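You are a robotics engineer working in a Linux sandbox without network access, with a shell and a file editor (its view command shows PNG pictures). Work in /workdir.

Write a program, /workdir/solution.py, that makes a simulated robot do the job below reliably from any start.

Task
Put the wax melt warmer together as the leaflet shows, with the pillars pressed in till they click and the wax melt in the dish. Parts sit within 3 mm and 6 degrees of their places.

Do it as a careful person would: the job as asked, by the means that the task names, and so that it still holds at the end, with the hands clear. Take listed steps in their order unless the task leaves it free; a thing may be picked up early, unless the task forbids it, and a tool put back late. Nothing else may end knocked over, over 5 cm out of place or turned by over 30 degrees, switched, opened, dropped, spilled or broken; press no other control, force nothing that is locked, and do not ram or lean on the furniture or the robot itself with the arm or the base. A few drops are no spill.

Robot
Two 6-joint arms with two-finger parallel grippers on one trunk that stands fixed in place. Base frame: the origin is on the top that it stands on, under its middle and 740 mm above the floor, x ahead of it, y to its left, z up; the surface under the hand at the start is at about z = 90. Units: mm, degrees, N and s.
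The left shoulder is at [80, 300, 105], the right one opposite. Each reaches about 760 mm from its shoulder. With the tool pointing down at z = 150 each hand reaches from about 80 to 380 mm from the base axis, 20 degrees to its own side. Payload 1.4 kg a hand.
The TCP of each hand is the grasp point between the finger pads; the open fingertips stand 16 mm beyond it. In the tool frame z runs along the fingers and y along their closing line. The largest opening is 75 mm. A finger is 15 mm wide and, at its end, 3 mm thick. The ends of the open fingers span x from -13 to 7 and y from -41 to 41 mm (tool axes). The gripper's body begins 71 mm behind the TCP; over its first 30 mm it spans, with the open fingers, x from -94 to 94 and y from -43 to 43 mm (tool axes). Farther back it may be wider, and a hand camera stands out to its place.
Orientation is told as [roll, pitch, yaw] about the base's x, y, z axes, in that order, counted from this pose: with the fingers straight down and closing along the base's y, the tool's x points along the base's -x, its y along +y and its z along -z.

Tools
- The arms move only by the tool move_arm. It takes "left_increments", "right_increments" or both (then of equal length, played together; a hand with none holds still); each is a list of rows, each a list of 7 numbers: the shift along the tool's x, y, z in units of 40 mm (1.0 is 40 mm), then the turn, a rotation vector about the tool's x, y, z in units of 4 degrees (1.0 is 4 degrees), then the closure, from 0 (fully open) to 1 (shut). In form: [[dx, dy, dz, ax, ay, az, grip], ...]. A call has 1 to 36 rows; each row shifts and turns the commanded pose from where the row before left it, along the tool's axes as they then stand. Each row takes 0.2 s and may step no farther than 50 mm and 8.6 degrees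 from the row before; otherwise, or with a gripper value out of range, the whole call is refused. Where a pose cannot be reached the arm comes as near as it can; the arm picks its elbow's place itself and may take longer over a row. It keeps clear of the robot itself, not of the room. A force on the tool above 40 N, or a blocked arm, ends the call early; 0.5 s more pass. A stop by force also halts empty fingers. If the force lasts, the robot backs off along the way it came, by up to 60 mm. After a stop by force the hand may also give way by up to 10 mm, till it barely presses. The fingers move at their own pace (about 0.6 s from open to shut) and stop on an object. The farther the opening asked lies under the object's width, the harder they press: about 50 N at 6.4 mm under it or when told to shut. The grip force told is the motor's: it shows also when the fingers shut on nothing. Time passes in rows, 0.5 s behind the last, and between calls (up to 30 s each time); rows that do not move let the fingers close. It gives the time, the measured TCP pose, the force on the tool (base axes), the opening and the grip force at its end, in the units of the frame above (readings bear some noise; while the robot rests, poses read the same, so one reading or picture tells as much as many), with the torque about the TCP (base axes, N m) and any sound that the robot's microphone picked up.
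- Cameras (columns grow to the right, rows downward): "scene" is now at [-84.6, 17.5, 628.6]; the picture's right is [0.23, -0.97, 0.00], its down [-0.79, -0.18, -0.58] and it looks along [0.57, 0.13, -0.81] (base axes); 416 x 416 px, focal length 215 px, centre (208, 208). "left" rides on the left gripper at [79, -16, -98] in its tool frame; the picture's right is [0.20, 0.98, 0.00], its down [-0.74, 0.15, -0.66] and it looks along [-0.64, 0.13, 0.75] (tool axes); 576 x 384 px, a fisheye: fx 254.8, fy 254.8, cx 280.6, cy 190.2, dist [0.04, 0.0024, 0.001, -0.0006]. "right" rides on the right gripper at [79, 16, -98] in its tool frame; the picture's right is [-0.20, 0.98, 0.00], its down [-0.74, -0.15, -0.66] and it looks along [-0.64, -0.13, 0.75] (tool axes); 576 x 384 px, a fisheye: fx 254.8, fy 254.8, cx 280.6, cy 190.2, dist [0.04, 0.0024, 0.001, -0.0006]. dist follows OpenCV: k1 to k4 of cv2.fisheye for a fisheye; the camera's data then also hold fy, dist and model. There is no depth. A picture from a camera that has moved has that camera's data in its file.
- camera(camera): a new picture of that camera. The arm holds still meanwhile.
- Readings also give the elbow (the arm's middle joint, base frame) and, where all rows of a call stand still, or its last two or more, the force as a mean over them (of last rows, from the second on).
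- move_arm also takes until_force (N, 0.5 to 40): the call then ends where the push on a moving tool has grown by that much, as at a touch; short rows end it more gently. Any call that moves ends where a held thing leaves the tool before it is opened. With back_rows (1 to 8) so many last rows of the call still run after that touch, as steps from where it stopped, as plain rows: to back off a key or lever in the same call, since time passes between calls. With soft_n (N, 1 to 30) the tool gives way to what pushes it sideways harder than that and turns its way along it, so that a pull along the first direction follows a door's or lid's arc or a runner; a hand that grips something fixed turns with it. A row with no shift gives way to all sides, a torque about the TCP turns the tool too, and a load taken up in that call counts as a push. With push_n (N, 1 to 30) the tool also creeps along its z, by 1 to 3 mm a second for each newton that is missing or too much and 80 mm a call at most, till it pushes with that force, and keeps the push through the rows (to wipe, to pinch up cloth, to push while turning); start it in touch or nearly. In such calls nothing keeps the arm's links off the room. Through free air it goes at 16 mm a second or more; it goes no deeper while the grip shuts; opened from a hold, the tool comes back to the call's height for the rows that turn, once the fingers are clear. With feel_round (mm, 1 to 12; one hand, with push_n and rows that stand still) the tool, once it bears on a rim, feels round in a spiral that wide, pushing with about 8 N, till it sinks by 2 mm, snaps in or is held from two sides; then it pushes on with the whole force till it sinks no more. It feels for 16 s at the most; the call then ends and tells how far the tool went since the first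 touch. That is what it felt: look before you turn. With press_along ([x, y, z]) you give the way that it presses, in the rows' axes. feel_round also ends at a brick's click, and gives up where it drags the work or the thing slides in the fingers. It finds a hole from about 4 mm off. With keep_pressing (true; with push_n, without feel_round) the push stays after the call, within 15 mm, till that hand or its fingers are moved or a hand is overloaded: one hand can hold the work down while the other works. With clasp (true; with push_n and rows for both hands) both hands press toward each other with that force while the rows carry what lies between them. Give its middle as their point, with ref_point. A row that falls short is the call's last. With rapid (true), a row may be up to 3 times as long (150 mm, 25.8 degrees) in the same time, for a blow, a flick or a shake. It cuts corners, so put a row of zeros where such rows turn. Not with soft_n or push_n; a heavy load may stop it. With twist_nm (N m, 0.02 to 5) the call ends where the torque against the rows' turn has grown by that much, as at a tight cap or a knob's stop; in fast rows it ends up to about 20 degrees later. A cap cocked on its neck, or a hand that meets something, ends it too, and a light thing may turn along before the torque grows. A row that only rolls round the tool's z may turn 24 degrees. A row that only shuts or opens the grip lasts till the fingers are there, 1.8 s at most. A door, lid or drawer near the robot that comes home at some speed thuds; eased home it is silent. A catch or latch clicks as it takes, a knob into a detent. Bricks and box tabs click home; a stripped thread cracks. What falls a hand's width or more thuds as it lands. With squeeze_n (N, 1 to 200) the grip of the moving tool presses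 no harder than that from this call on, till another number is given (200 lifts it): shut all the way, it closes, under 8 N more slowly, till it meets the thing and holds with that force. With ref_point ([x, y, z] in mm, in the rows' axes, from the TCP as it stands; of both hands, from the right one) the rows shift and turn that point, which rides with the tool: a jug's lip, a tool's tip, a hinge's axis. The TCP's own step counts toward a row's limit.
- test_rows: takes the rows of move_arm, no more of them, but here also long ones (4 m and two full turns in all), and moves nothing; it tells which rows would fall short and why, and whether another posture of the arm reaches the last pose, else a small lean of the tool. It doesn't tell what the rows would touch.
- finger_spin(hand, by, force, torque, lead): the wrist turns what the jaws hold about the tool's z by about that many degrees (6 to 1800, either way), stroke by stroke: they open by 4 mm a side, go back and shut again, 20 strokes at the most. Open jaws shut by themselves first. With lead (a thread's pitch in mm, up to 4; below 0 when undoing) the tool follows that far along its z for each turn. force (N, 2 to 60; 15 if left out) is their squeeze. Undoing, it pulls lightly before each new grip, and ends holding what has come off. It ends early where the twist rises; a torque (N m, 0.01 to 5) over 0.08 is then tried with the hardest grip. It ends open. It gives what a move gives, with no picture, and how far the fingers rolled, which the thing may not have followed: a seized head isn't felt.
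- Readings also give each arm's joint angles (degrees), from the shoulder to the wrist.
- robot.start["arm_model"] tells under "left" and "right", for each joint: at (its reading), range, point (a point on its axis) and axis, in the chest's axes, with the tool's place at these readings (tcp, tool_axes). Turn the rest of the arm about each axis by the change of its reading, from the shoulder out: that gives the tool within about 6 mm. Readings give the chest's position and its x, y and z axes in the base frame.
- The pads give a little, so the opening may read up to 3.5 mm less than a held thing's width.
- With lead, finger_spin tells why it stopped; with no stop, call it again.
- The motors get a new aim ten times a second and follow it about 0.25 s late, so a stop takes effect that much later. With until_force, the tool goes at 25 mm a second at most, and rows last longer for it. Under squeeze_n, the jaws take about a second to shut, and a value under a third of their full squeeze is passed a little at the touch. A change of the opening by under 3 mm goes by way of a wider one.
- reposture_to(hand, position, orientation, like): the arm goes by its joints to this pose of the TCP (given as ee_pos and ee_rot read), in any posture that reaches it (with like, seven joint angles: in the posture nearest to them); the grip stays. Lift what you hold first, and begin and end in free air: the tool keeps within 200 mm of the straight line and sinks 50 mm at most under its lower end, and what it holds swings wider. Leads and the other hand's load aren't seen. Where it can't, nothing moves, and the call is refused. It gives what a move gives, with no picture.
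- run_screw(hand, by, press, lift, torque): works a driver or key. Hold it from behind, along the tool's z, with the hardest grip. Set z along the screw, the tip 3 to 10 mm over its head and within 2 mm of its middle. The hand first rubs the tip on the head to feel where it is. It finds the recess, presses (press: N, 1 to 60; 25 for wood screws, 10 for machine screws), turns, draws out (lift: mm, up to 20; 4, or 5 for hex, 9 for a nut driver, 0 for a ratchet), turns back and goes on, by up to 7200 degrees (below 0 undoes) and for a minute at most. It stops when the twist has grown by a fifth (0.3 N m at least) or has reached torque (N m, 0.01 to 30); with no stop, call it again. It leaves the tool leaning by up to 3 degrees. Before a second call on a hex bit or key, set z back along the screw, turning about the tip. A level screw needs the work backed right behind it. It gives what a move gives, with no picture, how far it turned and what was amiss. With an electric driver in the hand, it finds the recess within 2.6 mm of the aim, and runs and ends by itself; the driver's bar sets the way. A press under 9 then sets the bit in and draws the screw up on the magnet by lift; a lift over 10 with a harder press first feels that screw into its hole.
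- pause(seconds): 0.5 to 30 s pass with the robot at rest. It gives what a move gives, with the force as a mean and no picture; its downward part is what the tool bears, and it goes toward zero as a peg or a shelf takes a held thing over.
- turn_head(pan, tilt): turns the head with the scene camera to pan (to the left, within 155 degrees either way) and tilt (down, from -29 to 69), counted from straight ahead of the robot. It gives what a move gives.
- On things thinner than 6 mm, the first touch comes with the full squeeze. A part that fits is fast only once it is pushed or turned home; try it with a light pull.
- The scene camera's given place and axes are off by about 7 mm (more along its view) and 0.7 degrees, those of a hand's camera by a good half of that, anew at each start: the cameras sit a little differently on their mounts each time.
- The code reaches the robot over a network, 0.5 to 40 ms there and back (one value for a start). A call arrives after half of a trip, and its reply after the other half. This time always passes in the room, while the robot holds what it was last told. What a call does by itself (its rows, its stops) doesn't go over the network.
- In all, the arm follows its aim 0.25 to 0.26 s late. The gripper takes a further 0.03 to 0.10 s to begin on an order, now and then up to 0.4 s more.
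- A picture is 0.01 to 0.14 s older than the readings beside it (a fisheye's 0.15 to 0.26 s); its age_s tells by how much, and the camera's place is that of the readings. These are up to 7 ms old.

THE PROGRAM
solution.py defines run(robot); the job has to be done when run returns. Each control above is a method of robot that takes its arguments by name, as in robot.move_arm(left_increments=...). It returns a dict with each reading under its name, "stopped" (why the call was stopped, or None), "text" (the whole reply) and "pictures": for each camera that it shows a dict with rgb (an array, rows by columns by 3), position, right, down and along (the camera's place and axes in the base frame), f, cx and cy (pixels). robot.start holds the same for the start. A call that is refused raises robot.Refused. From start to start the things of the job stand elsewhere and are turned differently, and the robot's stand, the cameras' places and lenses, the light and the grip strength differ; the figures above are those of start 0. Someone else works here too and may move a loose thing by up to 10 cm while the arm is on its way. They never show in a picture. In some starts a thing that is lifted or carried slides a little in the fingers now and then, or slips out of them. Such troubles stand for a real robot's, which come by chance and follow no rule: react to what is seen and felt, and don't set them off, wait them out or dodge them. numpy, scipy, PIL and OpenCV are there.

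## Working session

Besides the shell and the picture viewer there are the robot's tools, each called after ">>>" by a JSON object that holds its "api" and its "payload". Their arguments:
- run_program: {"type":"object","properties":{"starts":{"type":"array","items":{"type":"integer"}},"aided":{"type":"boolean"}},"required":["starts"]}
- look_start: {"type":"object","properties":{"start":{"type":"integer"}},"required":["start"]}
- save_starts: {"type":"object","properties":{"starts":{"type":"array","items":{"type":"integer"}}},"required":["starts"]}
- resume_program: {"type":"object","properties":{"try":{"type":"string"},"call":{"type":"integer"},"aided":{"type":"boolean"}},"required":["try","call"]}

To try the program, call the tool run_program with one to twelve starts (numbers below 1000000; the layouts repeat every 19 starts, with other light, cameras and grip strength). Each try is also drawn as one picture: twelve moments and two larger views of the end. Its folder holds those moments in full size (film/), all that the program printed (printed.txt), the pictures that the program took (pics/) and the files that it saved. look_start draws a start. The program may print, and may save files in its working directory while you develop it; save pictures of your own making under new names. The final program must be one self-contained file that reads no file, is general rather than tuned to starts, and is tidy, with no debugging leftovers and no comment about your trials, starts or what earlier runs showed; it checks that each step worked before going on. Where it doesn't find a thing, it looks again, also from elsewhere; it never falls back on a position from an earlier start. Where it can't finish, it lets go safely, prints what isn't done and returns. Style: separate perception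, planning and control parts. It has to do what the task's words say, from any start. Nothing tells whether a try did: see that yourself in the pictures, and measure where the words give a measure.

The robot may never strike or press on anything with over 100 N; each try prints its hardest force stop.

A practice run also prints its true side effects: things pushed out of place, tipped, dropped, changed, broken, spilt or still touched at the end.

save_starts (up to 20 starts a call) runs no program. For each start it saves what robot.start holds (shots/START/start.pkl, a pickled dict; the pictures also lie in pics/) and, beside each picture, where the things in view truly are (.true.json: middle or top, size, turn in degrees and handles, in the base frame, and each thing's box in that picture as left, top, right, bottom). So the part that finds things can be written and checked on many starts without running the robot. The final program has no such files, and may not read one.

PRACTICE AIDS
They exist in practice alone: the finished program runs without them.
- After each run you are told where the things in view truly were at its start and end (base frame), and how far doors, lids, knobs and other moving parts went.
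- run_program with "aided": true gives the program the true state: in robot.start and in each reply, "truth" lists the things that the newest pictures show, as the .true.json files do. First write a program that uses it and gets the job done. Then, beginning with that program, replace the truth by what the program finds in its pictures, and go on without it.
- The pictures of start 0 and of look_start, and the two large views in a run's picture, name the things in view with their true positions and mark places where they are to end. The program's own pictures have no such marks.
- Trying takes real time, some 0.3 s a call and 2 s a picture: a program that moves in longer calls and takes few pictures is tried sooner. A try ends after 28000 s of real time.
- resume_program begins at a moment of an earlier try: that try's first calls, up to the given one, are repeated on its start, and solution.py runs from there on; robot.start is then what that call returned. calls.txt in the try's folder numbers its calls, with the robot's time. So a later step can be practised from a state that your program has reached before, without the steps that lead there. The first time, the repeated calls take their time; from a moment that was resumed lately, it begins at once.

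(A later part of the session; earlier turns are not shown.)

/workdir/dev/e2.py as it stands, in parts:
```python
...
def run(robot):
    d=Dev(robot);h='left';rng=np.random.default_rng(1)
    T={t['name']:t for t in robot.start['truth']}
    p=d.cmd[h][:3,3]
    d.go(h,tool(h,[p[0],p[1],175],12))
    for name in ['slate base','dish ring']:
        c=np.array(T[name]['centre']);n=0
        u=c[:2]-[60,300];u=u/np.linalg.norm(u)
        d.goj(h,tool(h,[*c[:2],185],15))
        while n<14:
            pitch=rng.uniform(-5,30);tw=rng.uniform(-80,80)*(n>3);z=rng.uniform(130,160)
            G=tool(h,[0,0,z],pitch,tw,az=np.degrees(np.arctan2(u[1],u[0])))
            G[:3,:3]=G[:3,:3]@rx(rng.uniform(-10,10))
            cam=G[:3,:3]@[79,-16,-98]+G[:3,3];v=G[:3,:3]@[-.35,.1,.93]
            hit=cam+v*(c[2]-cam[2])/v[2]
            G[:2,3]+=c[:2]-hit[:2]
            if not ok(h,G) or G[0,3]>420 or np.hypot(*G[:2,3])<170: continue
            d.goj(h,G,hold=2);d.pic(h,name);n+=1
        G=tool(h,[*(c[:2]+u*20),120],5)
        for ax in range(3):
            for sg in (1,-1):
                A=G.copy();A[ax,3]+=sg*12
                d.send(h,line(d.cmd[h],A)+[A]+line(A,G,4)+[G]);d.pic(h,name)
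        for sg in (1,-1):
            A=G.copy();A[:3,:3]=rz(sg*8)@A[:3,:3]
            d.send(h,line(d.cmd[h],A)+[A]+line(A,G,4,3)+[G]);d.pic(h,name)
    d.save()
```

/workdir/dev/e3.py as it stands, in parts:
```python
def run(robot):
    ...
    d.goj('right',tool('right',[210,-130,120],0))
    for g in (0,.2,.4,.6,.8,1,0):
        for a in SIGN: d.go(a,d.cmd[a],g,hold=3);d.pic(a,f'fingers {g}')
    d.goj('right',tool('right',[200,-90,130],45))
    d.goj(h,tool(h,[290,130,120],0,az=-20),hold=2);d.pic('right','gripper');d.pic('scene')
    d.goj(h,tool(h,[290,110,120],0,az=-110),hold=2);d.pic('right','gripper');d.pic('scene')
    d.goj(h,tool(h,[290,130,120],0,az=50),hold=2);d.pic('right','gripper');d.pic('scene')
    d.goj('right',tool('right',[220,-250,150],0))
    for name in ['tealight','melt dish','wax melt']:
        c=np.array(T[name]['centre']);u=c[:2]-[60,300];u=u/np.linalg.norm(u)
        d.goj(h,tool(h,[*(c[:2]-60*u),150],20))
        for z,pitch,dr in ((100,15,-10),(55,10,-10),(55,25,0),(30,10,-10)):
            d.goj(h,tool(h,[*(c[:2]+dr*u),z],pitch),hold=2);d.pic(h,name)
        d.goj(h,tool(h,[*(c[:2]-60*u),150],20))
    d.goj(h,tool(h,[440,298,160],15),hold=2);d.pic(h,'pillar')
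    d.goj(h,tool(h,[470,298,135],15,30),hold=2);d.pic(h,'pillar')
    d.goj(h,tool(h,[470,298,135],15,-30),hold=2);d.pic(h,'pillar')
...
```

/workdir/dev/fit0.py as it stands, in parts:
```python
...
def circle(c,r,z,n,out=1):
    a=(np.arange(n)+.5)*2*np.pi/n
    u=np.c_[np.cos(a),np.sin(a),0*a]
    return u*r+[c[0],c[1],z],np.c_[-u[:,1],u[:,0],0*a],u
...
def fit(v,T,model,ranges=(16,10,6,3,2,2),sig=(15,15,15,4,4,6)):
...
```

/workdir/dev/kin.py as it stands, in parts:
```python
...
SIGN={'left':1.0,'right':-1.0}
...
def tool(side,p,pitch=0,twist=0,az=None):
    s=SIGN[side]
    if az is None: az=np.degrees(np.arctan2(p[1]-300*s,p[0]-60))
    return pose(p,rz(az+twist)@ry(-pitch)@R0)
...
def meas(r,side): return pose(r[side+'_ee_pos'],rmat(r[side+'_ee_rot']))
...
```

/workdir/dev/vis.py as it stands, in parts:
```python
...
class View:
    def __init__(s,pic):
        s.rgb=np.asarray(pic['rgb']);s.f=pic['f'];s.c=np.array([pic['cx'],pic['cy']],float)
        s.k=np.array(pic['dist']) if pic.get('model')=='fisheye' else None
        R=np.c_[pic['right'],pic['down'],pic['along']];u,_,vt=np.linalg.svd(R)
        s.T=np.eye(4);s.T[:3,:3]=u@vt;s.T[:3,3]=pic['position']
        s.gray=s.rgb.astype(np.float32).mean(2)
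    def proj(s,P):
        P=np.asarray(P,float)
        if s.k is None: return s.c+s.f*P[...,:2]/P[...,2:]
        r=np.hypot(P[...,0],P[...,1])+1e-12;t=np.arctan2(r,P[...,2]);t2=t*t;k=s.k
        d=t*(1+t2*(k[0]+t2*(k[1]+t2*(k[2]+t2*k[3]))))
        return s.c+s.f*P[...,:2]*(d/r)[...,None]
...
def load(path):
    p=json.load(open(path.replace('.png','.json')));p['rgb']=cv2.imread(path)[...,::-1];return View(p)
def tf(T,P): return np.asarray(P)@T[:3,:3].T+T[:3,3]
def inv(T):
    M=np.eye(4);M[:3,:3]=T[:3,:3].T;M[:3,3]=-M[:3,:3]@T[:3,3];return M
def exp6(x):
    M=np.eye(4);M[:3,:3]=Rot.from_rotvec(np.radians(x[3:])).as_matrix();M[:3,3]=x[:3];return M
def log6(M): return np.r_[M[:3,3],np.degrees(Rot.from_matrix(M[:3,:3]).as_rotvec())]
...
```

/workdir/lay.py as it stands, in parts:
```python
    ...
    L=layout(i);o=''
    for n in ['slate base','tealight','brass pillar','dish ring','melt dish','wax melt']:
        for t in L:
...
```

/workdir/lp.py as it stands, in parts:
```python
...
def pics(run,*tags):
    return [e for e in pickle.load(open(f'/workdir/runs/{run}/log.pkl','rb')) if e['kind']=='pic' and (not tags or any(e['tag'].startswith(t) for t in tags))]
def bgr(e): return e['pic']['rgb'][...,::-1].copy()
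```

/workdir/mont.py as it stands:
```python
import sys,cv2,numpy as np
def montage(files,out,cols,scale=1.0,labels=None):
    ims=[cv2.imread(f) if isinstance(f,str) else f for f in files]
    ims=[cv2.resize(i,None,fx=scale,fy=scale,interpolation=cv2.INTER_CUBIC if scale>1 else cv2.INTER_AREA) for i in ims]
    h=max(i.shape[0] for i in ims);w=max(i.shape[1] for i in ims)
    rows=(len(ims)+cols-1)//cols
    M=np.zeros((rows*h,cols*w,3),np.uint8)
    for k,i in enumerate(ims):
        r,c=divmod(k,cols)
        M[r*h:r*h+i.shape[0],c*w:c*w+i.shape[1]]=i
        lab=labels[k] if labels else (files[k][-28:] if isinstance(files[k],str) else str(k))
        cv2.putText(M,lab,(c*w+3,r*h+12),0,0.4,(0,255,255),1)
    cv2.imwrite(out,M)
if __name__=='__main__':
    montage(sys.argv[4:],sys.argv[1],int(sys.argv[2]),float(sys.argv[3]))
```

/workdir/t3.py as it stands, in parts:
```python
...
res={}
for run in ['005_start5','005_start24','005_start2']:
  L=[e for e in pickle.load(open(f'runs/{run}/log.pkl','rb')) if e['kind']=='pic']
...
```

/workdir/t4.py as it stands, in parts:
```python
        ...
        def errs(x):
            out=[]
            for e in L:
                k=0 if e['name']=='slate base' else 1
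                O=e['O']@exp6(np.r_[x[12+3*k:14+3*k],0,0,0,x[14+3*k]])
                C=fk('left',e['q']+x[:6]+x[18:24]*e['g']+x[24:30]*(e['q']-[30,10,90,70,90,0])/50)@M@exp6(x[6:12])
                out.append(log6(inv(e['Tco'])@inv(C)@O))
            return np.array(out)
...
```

>>> {"api": "save_starts", "payload": {"starts": [19,20,21,22,23,24,25,26,27,28,29,30,31,32,33,34,35,36,37]}}

```text
shots/19: start.pkl, pics/000_scene.true.json, pics/000_right.true.json, pics/000_left.true.json
shots/20: start.pkl, pics/000_scene.true.json, pics/000_right.true.json, pics/000_left.true.json
shots/21: start.pkl, pics/000_scene.true.json, pics/000_right.true.json, pics/000_left.true.json
shots/22: start.pkl, pics/000_scene.true.json, pics/000_right.true.json, pics/000_left.true.json
shots/23: start.pkl, pics/000_scene.true.json, pics/000_right.true.json, pics/000_left.true.json
shots/24: start.pkl, pics/000_scene.true.json, pics/000_right.true.json, pics/000_left.true.json
shots/25: start.pkl, pics/000_scene.true.json, pics/000_right.true.json, pics/000_left.true.json
shots/26: start.pkl, pics/000_scene.true.json, pics/000_right.true.json, pics/000_left.true.json
shots/27: start.pkl, pics/000_scene.true.json, pics/000_right.true.json, pics/000_left.true.json
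shots/28: start.pkl, pics/000_scene.true.json, pics/000_right.true.json, pics/000_left.true.json
shots/29: start.pkl, pics/000_scene.true.json, pics/000_right.true.json, pics/000_left.true.json
shots/30: start.pkl, pics/000_scene.true.json, pics/000_right.true.json, pics/000_left.true.json
shots/31: start.pkl, pics/000_scene.true.json, pics/000_right.true.json, pics/000_left.true.json
shots/32: start.pkl, pics/000_scene.true.json, pics/000_right.true.json, pics/000_left.true.json
shots/33: start.pkl, pics/000_scene.true.json, pics/000_right.true.json, pics/000_left.true.json
shots/34: start.pkl, pics/000_scene.true.json, pics/000_right.true.json, pics/000_left.true.json
shots/35: start.pkl, pics/000_scene.true.json, pics/000_right.true.json, pics/000_left.true.json
shots/36: start.pkl, pics/000_scene.true.json, pics/000_right.true.json, pics/000_left.true.json
shots/37: start.pkl, pics/000_scene.true.json, pics/000_right.true.json, pics/000_left.true.json
```

```bash
cd /workdir && cat > t6.py <<'E'
import sys;sys.path.insert(0,'dev')
from fit0 import *;from kin import *;from lp import *
from scipy.optimize import least_squares
from scipy.sparse import lil_matrix
V0=np.array([[9.5,2.3,15.3],[10,8,-13],[11,24,-54],[9,0,16],[0,0,14.5],[-38,0,-45],[11,2,-55]])
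SEG=[(0,1,10,1),(1,2,12,1),(3,4,4,-1),(4,5,14,-1),(3,0,1,1)]
def model(V,w,eye):
    P=[];t=[];pol=[];vis=[]
    for sg in (-1,1):
        W=V*[1,sg,1]+[0,sg*w/2,0]
        for a,b,n,p in SEG:
            u=np.linspace(.15,.85,n) if n>1 else np.array([.5])
            P.append(W[a]+u[:,None]*(W[b]-W[a]));d=W[b]-W[a];t.append(np.tile(d/np.linalg.norm(d),(n,1)));pol.append(np.full(n,-p*sg))
            vis.append(np.full(n,p>0 or (eye[1]-sg*w/2)*sg<-6))
    P=np.concatenate(P)
    return P,np.concatenate(t),np.concatenate(pol),np.concatenate(vis),np.zeros(len(P))
data=[]
for i in range(38):
    s=pickle.load(open(f'shots/{i}/start.pkl','rb'))
    for h in SIGN:
        v=View(s['pictures'][h]);data.append((v,inv(meas(s,h))@v.T,s[h+'_gripper_width'],2*i+(h=='right')))
for e in pics('006_start5','fingers'):
    h=e['cam'];v=View(e['pic']);data.append((v,inv(meas(e['r'],h))@v.T,e['r'][h+'_gripper_width'],10+(h=='right')))
V=V0.copy();X=np.zeros((76,6));sig=np.array([2.5,2.5,2.5,.25,.25,.25])
for rep in range(3):
    fits=[]
    for v,M,w,k in data:
        T,info=fit(v,inv(M@exp6(X[k])),lambda eye:model(V,w,eye),ranges=(8,8,5,3,2) if rep==0 else (3,2),sig=(4,4,4,.4,.4,.4))
        if rep==0:X[k]=log6(inv(M)@inv(T))
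        fits.append(info)
    free=np.ones((7,3),bool);free[3:6,1]=False;free[6]=False;nf=free.sum()
    def f(x):
        W=V0.copy();W[free]+=x[:nf];Y=x[nf:].reshape(-1,6);out=[]
        for (v,M,w,k),info in zip(data,fits):
            P=model(W,w,M[:3,3])[0];ok=info['ok']
            r=((v.proj(tf(inv(M@exp6(Y[k])),P[ok]))-info['E'][ok])*info['n'][ok]).sum(1)/.3
            out.append(np.sign(r)*np.sqrt(2*np.log1p(r*r/2)))
        return np.concatenate(out+[(Y/sig).ravel(),x[:nf]/3])
    n=sum(i['ok'].sum() for i in fits);S=lil_matrix((n+456+nf,nf+456));a=0
    for (v,M,w,k),i in zip(data,fits):
        b=a+i['ok'].sum();S[a:b,:nf]=1;S[a:b,nf+6*k:nf+6*k+6]=1;a=b
    for j in range(456):S[n+j,nf+j]=1
    for j in range(nf):S[n+456+j,j]=1
    from scipy.optimize._numdiff import approx_derivative
    x=np.r_[(V-V0)[free],X.ravel()]
    for it in range(6):
        r=f(x);J=approx_derivative(f,x,method='2-point',abs_step=1e-3,sparsity=S.tocsr())
        x=x-np.linalg.solve((J.T@J).toarray(),J.T@r)*.9
    V=V0.copy();V[free]+=x[:nf];X=x[nf:].reshape(-1,6)
    print(V.tolist(),np.median(np.abs(r[:n]))*.3,X.std(0),X[::2].mean(0),X[1::2].mean(0))
print(X[[10,48,4]]);print(np.round(V,2))
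ims=[]
for j in (0,1,2,3,80,81):
    v=data[j][0];info=fits[j];im=cv2.resize(v.rgb[...,::-1],None,fx=2,fy=2)
    for p in info['E'][info['ok']]: cv2.circle(im,tuple((p*2+.5).round().astype(int)),1,(0,0,255),-1)
    ims.append(im[230:660,230:900])
montage(ims,'v/a.png',3,.9)
E
python3 t6.py | tail -14
```

```text
[[7.382989287811787, 2.0010080775036942, 17.180256995824095], [8.365176847824001, 6.73195168846614, -13.746301067036715], [9.161322719573784, 19.39308854821664, -45.68716366647034], [5.1344971106413855, 0.0, 14.658521289504456], [-5.759305981864348, 0.0, 14.66976585429813], [-41.510400957438094, 0.0, -33.239480363993046], [11.0, 2.0, -55.0]] 0.10698685456449492 [2.43 2.58 5.16 0.24 0.23 0.37] [ 0.88  0.03 -0.39  0.03 -0.01 -0.15] [-1.07  0.54  0.11  0.07  0.12  0.24]
[[7.1539536448570065, 2.07985642050612, 16.98075234881647], [7.726904016022504, 6.937666237269923, -13.116923202348206], [8.41075913143812, 18.6926694675362, -43.12154205266721], [3.7773355229740364, 0.0, 15.167945625132297], [-6.217090926031771, 0.0, 14.272083174845621], [-25.382083720742273, 0.0, -10.050897484853344], [11.0, 2.0, -55.0]] 0.1168689821033107 [2.31 2.63 5.17 0.23 0.23 0.32] [ 0.76  0.2  -0.5  -0.01  0.02 -0.05] [-0.83  0.79 -0.07  0.07  0.12  0.13]
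[[7.024413166583433, 2.127073276301163, 17.00706710343696], [7.485128179661798, 7.0118978883679715, -12.75116150310267], [8.011612492808794, 19.82996782681805, -44.87035621645663], [4.811787813906937, 0.0, 15.558987043596526], [-5.54093664009043, 0.0, 14.286341858586153], [-25.579991832606833, 0.0, -10.398902599721296], [11.0, 2.0, -55.0]] 0.09120476525151511 [2.36 2.64 4.94 0.22 0.22 0.3 ] [ 0.66  0.16 -0.25 -0.    0.05 -0.02] [-0.87  0.8  -0.29  0.04  0.11  0.1 ]
[[ 2.25  2.75  3.72 -0.08 -0.91  0.35]
 [-1.18  4.34 -7.28 -0.19  0.13  0.4 ]
 [-3.77  0.57  0.26 -0.27  0.06  0.07]]
[[  7.02   2.13  17.01]
 [  7.49   7.01 -12.75]
 [  8.01  19.83 -44.87]
 [  4.81   0.    15.56]
 [ -5.54   0.    14.29]
 [-25.58   0.   -10.4 ]
 [ 11.     2.   -55.  ]]
```

View /workdir/v/a.png

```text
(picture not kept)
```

```bash
cd /workdir && mkdir -p src && cat > src/a_geometry.py <<'E'
"""Assembles the wax melt warmer: tealight, three pillars, ring, dish, wax melt.

Lengths are in mm and angles in degrees; poses are 4x4 matrices. The table top is z = 0.
The file runs from geometry over perception and planning to control and the job itself.
"""
import itertools

import cv2
import numpy as np
from scipy.spatial.transform import Rotation


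# ======================================================================================
# Geometry
# ======================================================================================

def pose(position=(0.0, 0.0, 0.0), rotation=None):
    matrix = np.eye(4)
    matrix[:3, 3] = position
    if rotation is not None:
        matrix[:3, :3] = rotation
    return matrix


def turn(axis, angle):
    """Rotation matrix about the x (0), y (1) or z (2) axis."""
    c, s = np.cos(np.radians(angle)), np.sin(np.radians(angle))
    i, j = (axis + 1) % 3, (axis + 2) % 3
    matrix = np.eye(3)
    matrix[i, i], matrix[i, j], matrix[j, i], matrix[j, j] = c, -s, s, c
    return matrix


def upright(x, y, z=0.0, yaw=0.0):
    return pose((x, y, z), turn(2, yaw))


def inverse(matrix):
    return pose(-matrix[:3, :3].T @ matrix[:3, 3], matrix[:3, :3].T)


def apply(matrix, points):
    return np.asarray(points, float) @ matrix[:3, :3].T + matrix[:3, 3]


def step_pose(step):
    """Pose of a step given as a shift and a rotation vector."""
    return pose(step[:3], cv2.Rodrigues(np.radians(np.asarray(step[3:], float)))[0])


def step_between(start, end):
    """The shift and rotation vector, in the axes of start, that lead to end."""
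    change = inverse(start) @ end
    return np.r_[change[:3, 3], Rotation.from_matrix(change[:3, :3]).as_rotvec(degrees=True)]


def shifted(matrix, shift):
    return pose(matrix[:3, 3] + shift, matrix[:3, :3])


def raised(matrix, height):
    return shifted(matrix, (0.0, 0.0, height))


def unit(vectors):
    vectors = np.asarray(vectors, float)
    return vectors / (np.linalg.norm(vectors, axis=-1, keepdims=True) + 1e-12)


def bearing(vector):
    return float(np.degrees(np.arctan2(vector[1], vector[0])))


def direction(angle):
    angle = np.radians(angle)
    return np.stack([np.cos(angle), np.sin(angle), np.zeros_like(angle)], -1)


def wrap(angle, period=360.0):
    return (angle + period / 2) % period - period / 2


def tilt_of(matrix):
    return float(np.degrees(np.arccos(np.clip(matrix[2, 2], -1, 1))))


class Solid:
    """A convex body, bounded by planes: a point is inside where normal . point <= offset."""

    def __init__(self, normals, offsets):
        length = np.linalg.norm(np.asarray(normals, float), axis=1)
        self.normals = np.asarray(normals, float) / length[:, None]
        self.offsets = np.asarray(offsets, float) / length

    @classmethod
    def box(cls, low, high):
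        return cls(np.r_[np.eye(3), -np.eye(3)], np.r_[high, np.negative(low)])

    @classmethod
    def cylinder(cls, radius, bottom, top):
        sides = 20 if radius > 20 else 10
        normals = np.r_[direction(np.arange(sides) * 360.0 / sides), [[0, 0, 1], [0, 0, -1]]]
        return cls(normals, np.r_[np.full(sides, radius), top, -bottom])

    def placed(self, where):
        normals = self.normals @ where[:3, :3].T
        return Solid(normals, self.offsets + normals @ where[:3, 3])

    def distance(self, points):
        """A lower bound of the points' distance from the body, negative inside it."""
        return (points @ self.normals.T - self.offsets).max(-1)

    def hides(self, eye, points, margin):
        """Tells for each point whether its line of sight passes through the grown body."""
        room = self.offsets + margin - self.normals @ eye
        rate = (points - eye) @ self.normals.T
        crossing = room / np.where(np.abs(rate) < 1e-9, 1e-9, rate)
        enters = np.where(rate <= -1e-9, crossing, 0.0).max(-1)
        leaves = np.where(rate > -1e-9, crossing, 1.0).min(-1)
        return np.maximum(enters, 0.0) < np.minimum(leaves, 1.0)


# ======================================================================================
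# The arms: kinematics and the shape of a hand
# ======================================================================================

SIDES = {"left": 1.0, "right": -1.0}
POINTING_DOWN = np.diag([-1.0, 1.0, -1.0])
UPPER_ARM, FOREARM, WRIST_LINK = 264.0, (245.0, 60.0), 74.0
WRIST_TO_TCP = np.array([44.0, 0.0, 166.3])
JOINT_LOW = np.array([-140.0, -82.0, 26.0, -84.0, 10.0, -112.0])
JOINT_HIGH = np.array([165.0, 112.0, 170.0, 85.0, 170.0, 112.0])
FULL_OPENING = 75.0


def shoulder(side):
    """Where the arm's first, upright axis passes the height of its second one."""
    return np.array([60.0, 300.0 * SIDES[side], 105.0])


def arm_chain(side, joints):
    """The tool's pose, and a point and the direction of each joint's axis."""
    sign = SIDES[side]
    links = ((2, -sign, 0, (20, 0, 0)), (1, 1, 0, (0, 0, UPPER_ARM)),
             (1, 1, 90, (FOREARM[0], 0, FOREARM[1])), (1, 1, 90, (0, 0, -WRIST_LINK)),
             (0, sign, 90, (0, 0, 0)), (2, sign, 0, (0, 0, 0)))
    point, rotation, points, axes = shoulder(side), np.eye(3), [], []
    for angle, (axis, sense, zero, link) in zip(joints, links):
        points.append(point)
        axes.append(sense * rotation[:, axis])
        rotation = rotation @ turn(axis, sense * (angle - zero))
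        point = point + rotation @ link
    rotation = rotation @ POINTING_DOWN
    return pose(point + rotation @ WRIST_TO_TCP, rotation), np.array(points), np.array(axes)


def forward(side, joints):
    return arm_chain(side, joints)[0]


def joints_for(side, tool):
    """The elbow-up joint angles for a tool pose; a pose too far away gives a straight elbow."""
    sign = SIDES[side]
    wrist = tool[:3, 3] - tool[:3, :3] @ WRIST_TO_TCP - shoulder(side)
    azimuth = bearing(wrist)
    local = turn(2, -azimuth) @ tool[:3, :3] @ POINTING_DOWN
    lean = np.arctan2(local[0, 2], local[2, 2])
    swing = np.degrees(np.arcsin(np.clip(-local[1, 2], -1, 1)))
    roll = np.degrees(np.arctan2(local[1, 0], local[1, 1]))
    out = np.hypot(wrist[0], wrist[1]) - 20.0 + WRIST_LINK * np.sin(lean)
    up = wrist[2] + WRIST_LINK * np.cos(lean)
    fore = np.hypot(*FOREARM)
    bend = np.arccos(np.clip((out ** 2 + up ** 2 - UPPER_ARM ** 2 - fore ** 2)
                             / (2 * UPPER_ARM * fore), -1, 1))
    rise = np.arctan2(up, out) + np.arctan2(fore * np.sin(bend), UPPER_ARM + fore * np.cos(bend))
    second = 90.0 - np.degrees(rise)
    third = np.degrees(bend + np.arctan2(FOREARM[1], FOREARM[0]))
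    fourth = np.degrees(lean) + 180.0 - second - third
    return np.array([-sign * azimuth, second, third, fourth, 90.0 + sign * swing, sign * roll])


def hand_rotation(heading, pitch):
    """Fingers down, closing on a level line, and tipped by pitch toward heading."""
    return turn(2, heading) @ turn(1, -pitch) @ POINTING_DOWN


def hand_solids(opening):
    """The two fingers and the gripper's body, in the tool frame."""
    solids = [Solid.box((-94, -66, -260), (14, 66, -60))]
    for sign in (-1, 1):
        finger = Solid([(0, -sign, 0), (1, 0, 0.04), (0, 0, 1), (0, 0, -1), (-1, 0, 0.81), (0, sign, 0.3)],
                       [0.0, 8.0, 16.5, 70.0, 17.5, 7.2])
        solids.append(finger.placed(pose((0, sign * opening / 2, 0))))
    return solids
E
cat > src/b_vision.py <<'E'


# ======================================================================================
# Perception: pictures, the outlines of the parts, and fitting the one to the other
# ======================================================================================

TABLE_LEVEL = 190.0
# Colour weights: each gives a channel that is higher outside an edge than inside it.
DARK = np.full(3, 1 / 3)
BRASS = np.array([0.0, -0.75, 1.0])
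CREAM = np.array([-1.3, -0.3, 1.2])
PURPLE = np.array([-0.35, 1.0, -0.5])
WOOD = np.array([-0.8, 0.0, 1.0])


class View:
    """One picture with its lens, balanced so that the table is a neutral grey."""

    def __init__(self, picture):
        self.focal = picture["f"]
        self.centre = np.array([picture["cx"], picture["cy"]], float)
        self.distortion = picture["dist"] if picture.get("model") == "fisheye" else None
        left, _, right = np.linalg.svd(np.c_[picture["right"], picture["down"], picture["along"]])
        self.told_pose = pose(picture["position"], left @ right)
        self.image = np.asarray(picture["rgb"], np.float32)
        self.lit = cv2.erode((cv2.blur(self.image.max(2), (5, 5)) > 9).astype(np.uint8), np.ones((5, 5)),
                             borderValue=0)
        self.image = self.image * (TABLE_LEVEL / self._table_colour()).astype(np.float32)
        self._slopes = {}

    def _table_colour(self):
        grid = np.stack(np.meshgrid(np.arange(100, 600, 10), np.arange(-200, 450, 10), 0), -1)
        pixels = self.project(apply(inverse(self.told_pose), grid.reshape(-1, 3)))
        colours = self.colours(pixels[self.shows(pixels)][None])[0] if self.shows(pixels).sum() > 50 \
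            else self.image[self.lit > 0]
        colours = colours[np.ptp(colours, axis=1) <= 0.25 * colours.max(1)]
        level = colours.mean(1)
        low, high = np.percentile(level, (45, 80))
        return colours[(level >= low) & (level <= high)].mean(0)

    def project(self, points):
        """Pixels of points given in the camera's frame."""
        across = np.hypot(points[..., 0], points[..., 1]) + 1e-9
        if self.distortion is None:
            radius = across / np.maximum(points[..., 2], 1e-3)
        else:
            angle = np.arctan2(across, points[..., 2])
            square, k = np.minimum(angle * angle, 2.5), self.distortion
            radius = angle * (1 + square * (k[0] + square * (k[1] + square * (k[2] + square * k[3]))))
        return self.centre + self.focal * points[..., :2] * (radius / across)[..., None]

    def shows(self, pixels):
        return self._sample(self.lit, pixels.reshape(-1, pixels.shape[-2], 2),
                            cv2.INTER_NEAREST).reshape(pixels.shape[:-1]) > 0

    def colours(self, pixels):
        return self._sample(self.image, pixels, cv2.INTER_LINEAR)

    def slopes(self, pixels, blur):
        """The colour steps across the picture's columns and rows, at a given scale."""
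        if blur not in self._slopes:
            soft = cv2.GaussianBlur(self.image, (0, 0), blur)
            gain = np.hypot(blur, 0.9) * 2.5 / 8
            self._slopes[blur] = [cv2.Sobel(soft, -1, dx, 1 - dx, scale=gain) for dx in (1, 0)]
        return [self._sample(image, pixels, cv2.INTER_LINEAR) for image in self._slopes[blur]]

    @staticmethod
    def _sample(image, pixels, how):
        return cv2.remap(image, np.clip(pixels, -9, 9999).astype(np.float32), None, how)


def edge_rows(points, tangents, outward, colour, keep=None):
    """Edge points as rows of: position, tangent, outward direction, colour weights."""
    rows = np.hstack([np.broadcast_to(part, np.shape(points)) for part in (points, tangents, outward, colour)])
    return rows if keep is None else rows[keep]


def moved_edges(where, rows):
    rotation = where[:3, :3].T
    return np.c_[apply(where, rows[:, :3]), rows[:, 3:6] @ rotation, rows[:, 6:9] @ rotation, rows[:, 9:]]


def rim_edges(eye, radius, height, colour, facing=(-1.0, 1.0), centre=(0.0, 0.0, 0.0)):
    """Points of a level circle, where the wall under it faces the eye by a cosine in facing."""
    count = int(np.clip(radius * 2.0, 14, 84))
    outward = direction((np.arange(count) + 0.5) * 360.0 / count)
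    points = outward * radius + centre + (0, 0, height)
    cosine = (unit(eye - points) * outward).sum(1)
    return edge_rows(points, np.cross((0, 0, 1), outward), outward, colour,
                     (cosine >= facing[0]) & (cosine < facing[1]))


def line_edges(start, end, outward, colour, spacing=3.5):
    start, end = np.asarray(start, float), np.asarray(end, float)
    count = max(int(np.linalg.norm(end - start) / spacing), 1)
    return edge_rows(start + np.outer((np.arange(count) + 0.5) / count, end - start),
                     unit(end - start), outward, colour)


def wall_edges(eye, radius, bottom, top, colour):
    """The two straight sides of an upright cylinder as the eye sees them."""
    spread = np.degrees(np.arccos(min(radius / (np.hypot(*eye[:2]) + 1e-9), 1.0)))
    sides = direction(bearing(eye) + np.array([-spread, spread]))
    rows = np.vstack([line_edges(side * radius + (0, 0, bottom), side * radius + (0, 0, top), side, colour)
                      for side in sides])
    return rows if np.hypot(*eye[:2]) > radius + 0.3 * abs(eye[2] - top) else rows[:0]


def outline_edges(eye, radius, bottom, top, colour):
    """The whole silhouette of an upright cylinder."""
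    far, near = (-1.0, -0.02), (0.02, 1.0)
    return np.vstack([rim_edges(eye, radius, top, colour, far if eye[2] > top else near),
                      rim_edges(eye, radius, bottom, colour, far if eye[2] < bottom else near),
                      wall_edges(eye, radius, bottom, top, colour)])


def finger_edges(eye, opening):
    """The silhouette of the fingers' ends, in the tool frame."""
    back = ((7.02, 2.13, 17.01), (7.49, 7.01, -12.75), (8.01, 19.83, -44.87))
    pad = ((4.81, 0.0, 15.56), (-5.54, 0.0, 14.29), (-25.58, 0.0, -10.4))
    rows = []
    for sign in (-1, 1):
        for corners, outward in ((back, sign), (pad, -sign)):
            if corners is pad and sign * eye[1] > opening / 2 - 6:
                continue
            corners = np.array(corners) * (1, sign, 1) + (0, sign * opening / 2, 0)
            for start, end in zip(corners, corners[1:]):
                margin = 0.12 * (end - start)
                rows.append(line_edges(start + margin, end - margin, (0, outward, 0), DARK, 2.0))
    return np.vstack(rows)


def edge_normals(view, points, tangents, outward):
    """Pixels of edge points given in the camera's frame, and their outward normals there."""
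    pixels = view.project(points)
    along = unit(view.project(points + 0.3 * tangents) - pixels)
    normals = np.stack([-along[..., 1], along[..., 0]], -1)
    side = np.sign(((view.project(points + 0.3 * outward) - pixels) * normals).sum(-1))
    return pixels, normals * side[..., None]


def edge_scores(view, rows, rotations, positions, blur):
    """How well the edges meet the picture, from -1 to 1, for many poses in the camera's frame."""
    scores = []
    for first in range(0, len(positions), 4000):
        chunk = slice(first, first + 4000)
        turned = [np.einsum("gij,nj->gni", rotations[chunk].astype(np.float32),
                            rows[:, k:k + 3].astype(np.float32), optimize=True) for k in (0, 3, 6)]
        pixels, normals = edge_normals(view, turned[0] + positions[chunk, None].astype(np.float32), *turned[1:])
        across, down = [(slope * rows[:, 9:].astype(np.float32)).sum(-1) for slope in view.slopes(pixels, blur)]
        square = across * normals[..., 0] + down * normals[..., 1]
        size = np.hypot(across, down) + 1e-6
        agreement = (square / size) ** 3 * size / (size + 10.0)
        scores.append((agreement * view.shows(pixels)).mean(1))
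    return np.concatenate(scores)


def find_edges(view, rows, reach):
    """Looks along each normal for the nearest clear edge: its pixel, the normal, and its contrast."""
    pixels, normals = edge_normals(view, rows[:, :3], rows[:, 3:6], rows[:, 6:9])
    along = np.c_[-normals[:, 1], normals[:, 0]]
    offsets = np.arange(-reach - 1.25, reach + 1.26, 0.5)
    line = pixels[:, None] + normals[:, None] * offsets[:, None]
    profile = sum((view.colours(line + k * along[:, None]) * rows[:, None, 9:]).sum(-1) for k in (-1, 0, 1)) / 3
    rise = (profile[:, 3:] + profile[:, 2:-1] - profile[:, 1:-2] - profile[:, :-3]) / 2
    middles = (offsets[3:] + offsets[:-3])[1:-1] / 2
    before, here, after = rise[:, :-2], rise[:, 1:-1], rise[:, 2:]
    peaks = np.where((here >= before) & (here >= after), here, 0.0)
    best = np.argmax(peaks * np.exp(-0.5 * (middles / reach) ** 2), 1)
    pick = np.arange(len(rows)), best
    curve = np.minimum(before[pick] - 2 * here[pick] + after[pick], -1e-6)
    offset = middles[best] + 0.5 * np.clip(0.5 * (before[pick] - after[pick]) / curve, -1, 1)
    return pixels + normals * offset[:, None], normals, peaks[pick]


class Fit:
    """Fits the pose of a shape in the camera's frame to the edges in a view.

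    edges_at gives the shape's visible edge rows for a pose. The fit starts at start and is held to
    expected by covariance, which is told as a step in the shape's own axes.
    """

    NOISE, HALO = 0.45, 0.2

    def __init__(self, view, edges_at, expected, covariance, start=None, reaches=(5, 4, 3, 2, 2)):
        self.pose = expected if start is None else start
        self.covariance, self.share, self.count, self.surprise = covariance, 0.0, 0, 0.0
        prior = np.zeros((7, 7))
        prior[:6, :6], prior[6, 6] = np.linalg.inv(covariance), self.HALO ** -2
        halo = 0.0
        for reach in reaches:
            rows = edges_at(self.pose)
            if len(rows) >= 8:
                rows = rows[view.shows(view.project(apply(self.pose, rows[:, :3])))]
            if len(rows) < 8:
                return
            found, normals, contrast = find_edges(view, moved_edges(self.pose, rows), reach)
            trust = np.clip((contrast - 2.0) / 10.0, 0.0, 1.0)
            # Blur lets the bright side of an edge spread a little; the fit allows for that.
            spread = np.sign(rows[:, 9:].sum(1))

            def misfit(where):
                return ((view.project(apply(where, rows[:, :3])) - found) * normals).sum(1) + halo * spread

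            for _ in range(3):
                error = misfit(self.pose)
                slope = np.c_[np.array([misfit(self.pose @ step_pose(0.01 * axis)) - error
                                        for axis in np.eye(6)]).T / 0.01, spread]
                weight = trust / (1 + (error / max(0.4, (reach - 1) / 3)) ** 2) / self.NOISE ** 2
                normal = slope.T @ (slope * weight[:, None]) + prior
                pull = prior @ np.r_[step_between(expected, self.pose), halo]
                step = -np.linalg.solve(normal, slope.T @ (weight * error) + pull)
                self.pose, halo = self.pose @ step_pose(step[:6]), halo + step[6]
        self.rows, self.error = rows, misfit(self.pose)
        self.matched = (np.abs(self.error) < 1.0) & (contrast > 3.0)
        self.count, self.share = int(self.matched.sum()), float(self.matched.mean())
        self.covariance = np.linalg.inv(normal)[:6, :6]
        departure = step_between(expected, self.pose)
        self.surprise = float(np.sqrt(departure @ prior[:6, :6] @ departure))
E
cat > src/c_shapes.py <<'E'


# ======================================================================================
# Perception: the shapes of the parts. Each frame has its origin under the part's middle.
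# ======================================================================================

HOLE_CIRCLE = 43.4
HOLES = direction(np.array([90.0, 210.0, 330.0])) * HOLE_CIRCLE
FAR_SIDE, NEAR_SIDE = (-1.0, -0.02), (0.25, 1.0)


class Shape:
    """What a kind of part looks like. Round shapes have no period of yaw."""

    name, radius, height, period = "", 0.0, 0.0, None

    def solid(self):
        return Solid.cylinder(self.radius, 0.0, self.height)

    def outline(self, eye):
        """The edges that do not depend on the yaw."""
        raise NotImplementedError

    def marks(self, eye):
        """The edges that tell the yaw."""
        return np.zeros((0, 12))

    def edges(self, eye):
        return np.vstack([self.outline(eye), self.marks(eye)])


class Base(Shape):
    name, radius, height, period = "slate base", 58.0, 22.0, 120.0

    def outline(self, eye):
        return np.vstack([outline_edges(eye, self.radius, 0.0, self.height, DARK),
                          rim_edges(eye, self.radius, self.height, -DARK, NEAR_SIDE),
                          rim_edges(eye, 20.7, self.height, DARK, FAR_SIDE)])

    def marks(self, eye):
        return np.vstack([rim_edges(eye, 5.9, self.height, DARK, centre=hole) for hole in HOLES])


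class Ring(Shape):
    name, radius, height, period = "dish ring", 54.0, 9.0, 120.0
    bore = 24.4

    def outline(self, eye):
        return np.vstack([outline_edges(eye, self.radius, 0.0, self.height, DARK),
                          rim_edges(eye, self.bore, 0.0, -DARK, FAR_SIDE),
                          rim_edges(eye, self.bore, self.height, -DARK, NEAR_SIDE)])

    def marks(self, eye):
        return np.vstack([rim_edges(eye, 4.9, self.height, DARK, centre=hole) for hole in HOLES])


class Tealight(Shape):
    name, radius, height = "tealight", 19.0, 16.0

    def outline(self, eye):
        return rim_edges(eye, 18.7, self.height, CREAM)


class Dish(Shape):
    name, radius, height = "melt dish", 29.0, 32.0
    bore, foot = 25.0, 8.0

    def outline(self, eye):
        return np.vstack([rim_edges(eye, self.bore, self.height, DARK, (-1.0, 0.15)),
                          rim_edges(eye, self.radius, self.height, -DARK),
                          rim_edges(eye, self.radius, self.foot, -DARK, NEAR_SIDE)])


class Melt(Shape):
    name, radius, height = "wax melt", 14.0, 19.0

    def outline(self, eye):
        return outline_edges(eye, self.radius, 0.0, self.height, PURPLE)


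class Pillar(Shape):
    name, radius, height = "brass pillar", 7.5, 98.0
    spigot, shoulder = 11.0, 89.0
    spigot_radius = 4.8

    def outline(self, eye):
        return np.vstack([wall_edges(eye, self.radius, self.spigot + 2, self.shoulder - 1, BRASS),
                          rim_edges(eye, self.radius, self.shoulder, BRASS, FAR_SIDE),
                          rim_edges(eye, self.spigot_radius, 0.0, BRASS, (0.1, 1.0))])


BASE, RING, TEALIGHT, DISH, MELT, PILLAR = Base(), Ring(), Tealight(), Dish(), Melt(), Pillar()
E
cat > dev/core.py <<'E'
import glob,pickle,os,sys
import numpy as np
np.set_printoptions(precision=2,suppress=True,linewidth=200)
_src='\n'.join(open(f).read() for f in sorted(glob.glob('/workdir/src/*.py')))
open('/tmp/_core_src.py','w').write(_src)
exec(compile(_src,'/tmp/_core_src.py','exec'))
sys.path.insert(0,'/workdir')
from mont import montage
def told(r,side): return pose(r[side+'_ee_pos'],Rotation.from_euler('xyz',r[side+'_ee_rot'],degrees=True).as_matrix()@POINTING_DOWN)
def draw(view,fits,box=None,k=3):
    im=cv2.resize(np.clip(view.image,0,255).astype(np.uint8)[...,::-1],None,fx=k,fy=k,interpolation=cv2.INTER_CUBIC)
    allp=[]
    for f in fits:
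        if not hasattr(f,'rows'): continue
        px=view.project(apply(f.pose,f.rows[:,:3]));allp.append(px)
        for p,m in zip(px,f.matched): cv2.circle(im,tuple(((p+.5)*k-.5).round().astype(int)),1,(0,255,0) if m else (0,0,255),-1)
    if box:
        c=(np.vstack(allp).min(0)+np.vstack(allp).max(0))/2 if allp else np.array([288,130])
        x0,y0=np.clip(c-box/2,0,[view.image.shape[1]-box,view.image.shape[0]-box]).astype(int)
        im=im[y0*k:(y0+box)*k,x0*k:(x0+box)*k]
    return im
E
cat > t7.py <<'E'
import sys;sys.path.insert(0,'dev')
from core import *
res={}
for run in ['005_start5','005_start24','005_start2','006_start5']:
  log=pickle.load(open(f'runs/{run}/log.pkl','rb'));out=[];ims=[]
  fing=[]
  for j,e in enumerate(log):
    if e['kind']!='pic' or e['cam']!='left': continue
    v=View(e['pic']);M=inverse(told(e['r'],'left'))@v.told_pose;w=e['r']['left_gripper_width']
    if w>60:
        ff=Fit(v,lambda T:finger_edges(inverse(T)[:3,3],w),inverse(M),np.diag([5,5,5,.3,.3,.3])**2,reaches=(10,8,5,3,2,2))
        if ff.share>.9: fing.append(step_between(M,inverse(ff.pose)))
    S={s.name:s for s in (BASE,RING,TEALIGHT,DISH,MELT)}.get(e['tag'])
    if S is None: continue
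    t=[t for t in e['truth'] if t['name']==S.name][0];O=upright(*t['centre'][:2],0,t['yaw'])
    C=inverse(v.told_pose)
    hs=[s.placed(inverse(M)) for s in hand_solids(w)]
    def edges_at(T,f=S.edges):
        rows=f(inverse(T)[:3,3]);P=apply(T,rows[:,:3])
        return rows[~np.any([s.hides(np.zeros(3),P,3.) for s in hs],0)]
    g=np.stack(np.meshgrid(np.arange(-20,21,1.5),np.arange(-20,21,1.5),0),-1).reshape(-1,3)+O[:3,3]
    T=C@O
    sc=edge_scores(v,edges_at(T,S.outline),np.repeat(T[None,:3,:3],len(g),0),apply(C,g),1.5)
    T=C@pose(g[sc.argmax()],O[:3,:3])
    cov=np.diag([10,10,6,3,3,3])**2
    f=Fit(v,edges_at,T,cov)
    out.append(dict(name=S.name,fit=f,O=O,M=M,told=v.told_pose,j=j,view=v,score=sc.max(),hist=[x for x in log[:j] if x['kind']=='move' and x['side']=='left'][-2:]))
    ims.append(draw(v,[f],110 if S.radius<30 else 170,4 if S.radius<30 else 2))
  fing=np.array(fing);print(run,np.median(fing,0),fing.std(0),len(fing))
  print(' share',np.array([o['fit'].share for o in out]));print(' score',np.array([o['score'] for o in out]))
  res[run]=(out,np.median(fing,0))
  if run[:3]=='006': montage(ims,'v/a.png',4)
  if run=='005_start24': montage(ims[14:19]+ims[34:39],'v/b.png',5)
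pickle.dump(res,open('v/fits.pkl','wb'))
E
time python3 t7.py
```

```text
005_start5 [-0.16  2.73  3.83 -0.13  0.01 -0.02] [0.32 0.19 0.25 0.03 0.03 0.04] 43
 share [0.97 0.98 0.95 0.98 0.97 0.96 0.89 0.97 0.96 0.95 0.95 0.93 0.99 0.94 0.95 0.92 0.93 0.92 0.92 0.93 0.93 0.94 0.98 0.99 0.98 1.   0.99 0.94 0.89 0.99 0.96 0.93 0.96 0.97 1.   0.96 0.99 0.97 0.99
 0.98 0.98 0.99 1.   0.96]
 score [0.73 0.77 0.77 0.77 0.74 0.78 0.8  0.76 0.79 0.78 0.72 0.8  0.79 0.78 0.62 0.64 0.62 0.63 0.62 0.61 0.61 0.63 0.88 0.84 0.87 0.85 0.84 0.87 0.88 0.84 0.85 0.88 0.87 0.87 0.82 0.87 0.76 0.77 0.74
 0.77 0.77 0.75 0.74 0.77]
005_start24 [-1.61  4.42 -7.03 -0.09  0.15  0.39] [0.33 0.25 0.26 0.04 0.05 0.07] 43
 share [0.94 0.89 0.93 0.94 0.92 0.99 0.94 0.97 0.94 0.96 0.94 0.93 0.99 0.99 0.91 0.88 0.9  0.87 0.9  0.89 0.89 0.9  0.95 0.96 0.96 0.97 0.96 0.9  0.88 0.97 0.92 0.88 0.94 0.92 0.99 0.92 0.95 0.97 0.95
 0.96 0.97 0.95 0.95 0.97]
 score [0.6  0.65 0.64 0.63 0.69 0.58 0.69 0.64 0.69 0.59 0.68 0.71 0.71 0.55 0.6  0.61 0.58 0.61 0.6  0.61 0.59 0.6  0.8  0.81 0.8  0.81 0.8  0.82 0.82 0.77 0.82 0.82 0.8  0.8  0.78 0.81 0.8  0.77 0.75
 0.79 0.79 0.74 0.77 0.79]
005_start2 [-3.85  0.67  0.57 -0.16  0.03  0.06] [0.34 0.17 0.2  0.03 0.02 0.03] 39
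 share [1.   1.   0.98 0.99 1.   0.99 0.9  0.99 0.93 0.95 0.99 0.99 0.94 0.99 0.99 0.99 0.99 0.97 0.99 0.99 0.98 0.99 0.98 0.98 0.96 0.97 0.95 0.96 0.9  0.97 0.92 0.88 0.96 0.9  0.92 0.95 0.97 0.97 0.97
 0.97 0.97 0.96 0.96 0.95]
 score [0.77 0.8  0.76 0.79 0.79 0.82 0.73 0.77 0.77 0.74 0.76 0.78 0.75 0.8  0.69 0.69 0.7  0.7  0.7  0.68 0.69 0.7  0.77 0.74 0.82 0.86 0.83 0.78 0.78 0.86 0.86 0.87 0.87 0.87 0.82 0.83 0.86 0.85 0.85
 0.85 0.84 0.85 0.86 0.85]
006_start5 [-0.31  2.78  3.78 -0.13  0.03 -0.02] [0.32 0.21 0.14 0.02 0.03 0.03] 17
 share [1.   1.   1.   0.97 0.84 0.81 0.7  0.83 0.89 0.7  0.74 0.71]
 score [0.79 0.75 0.72 0.77 0.82 0.54 0.42 0.47 0.74 0.72 0.69 0.66]
real	0m18.561s
user	0m25.023s
sys	0m4.721s
```

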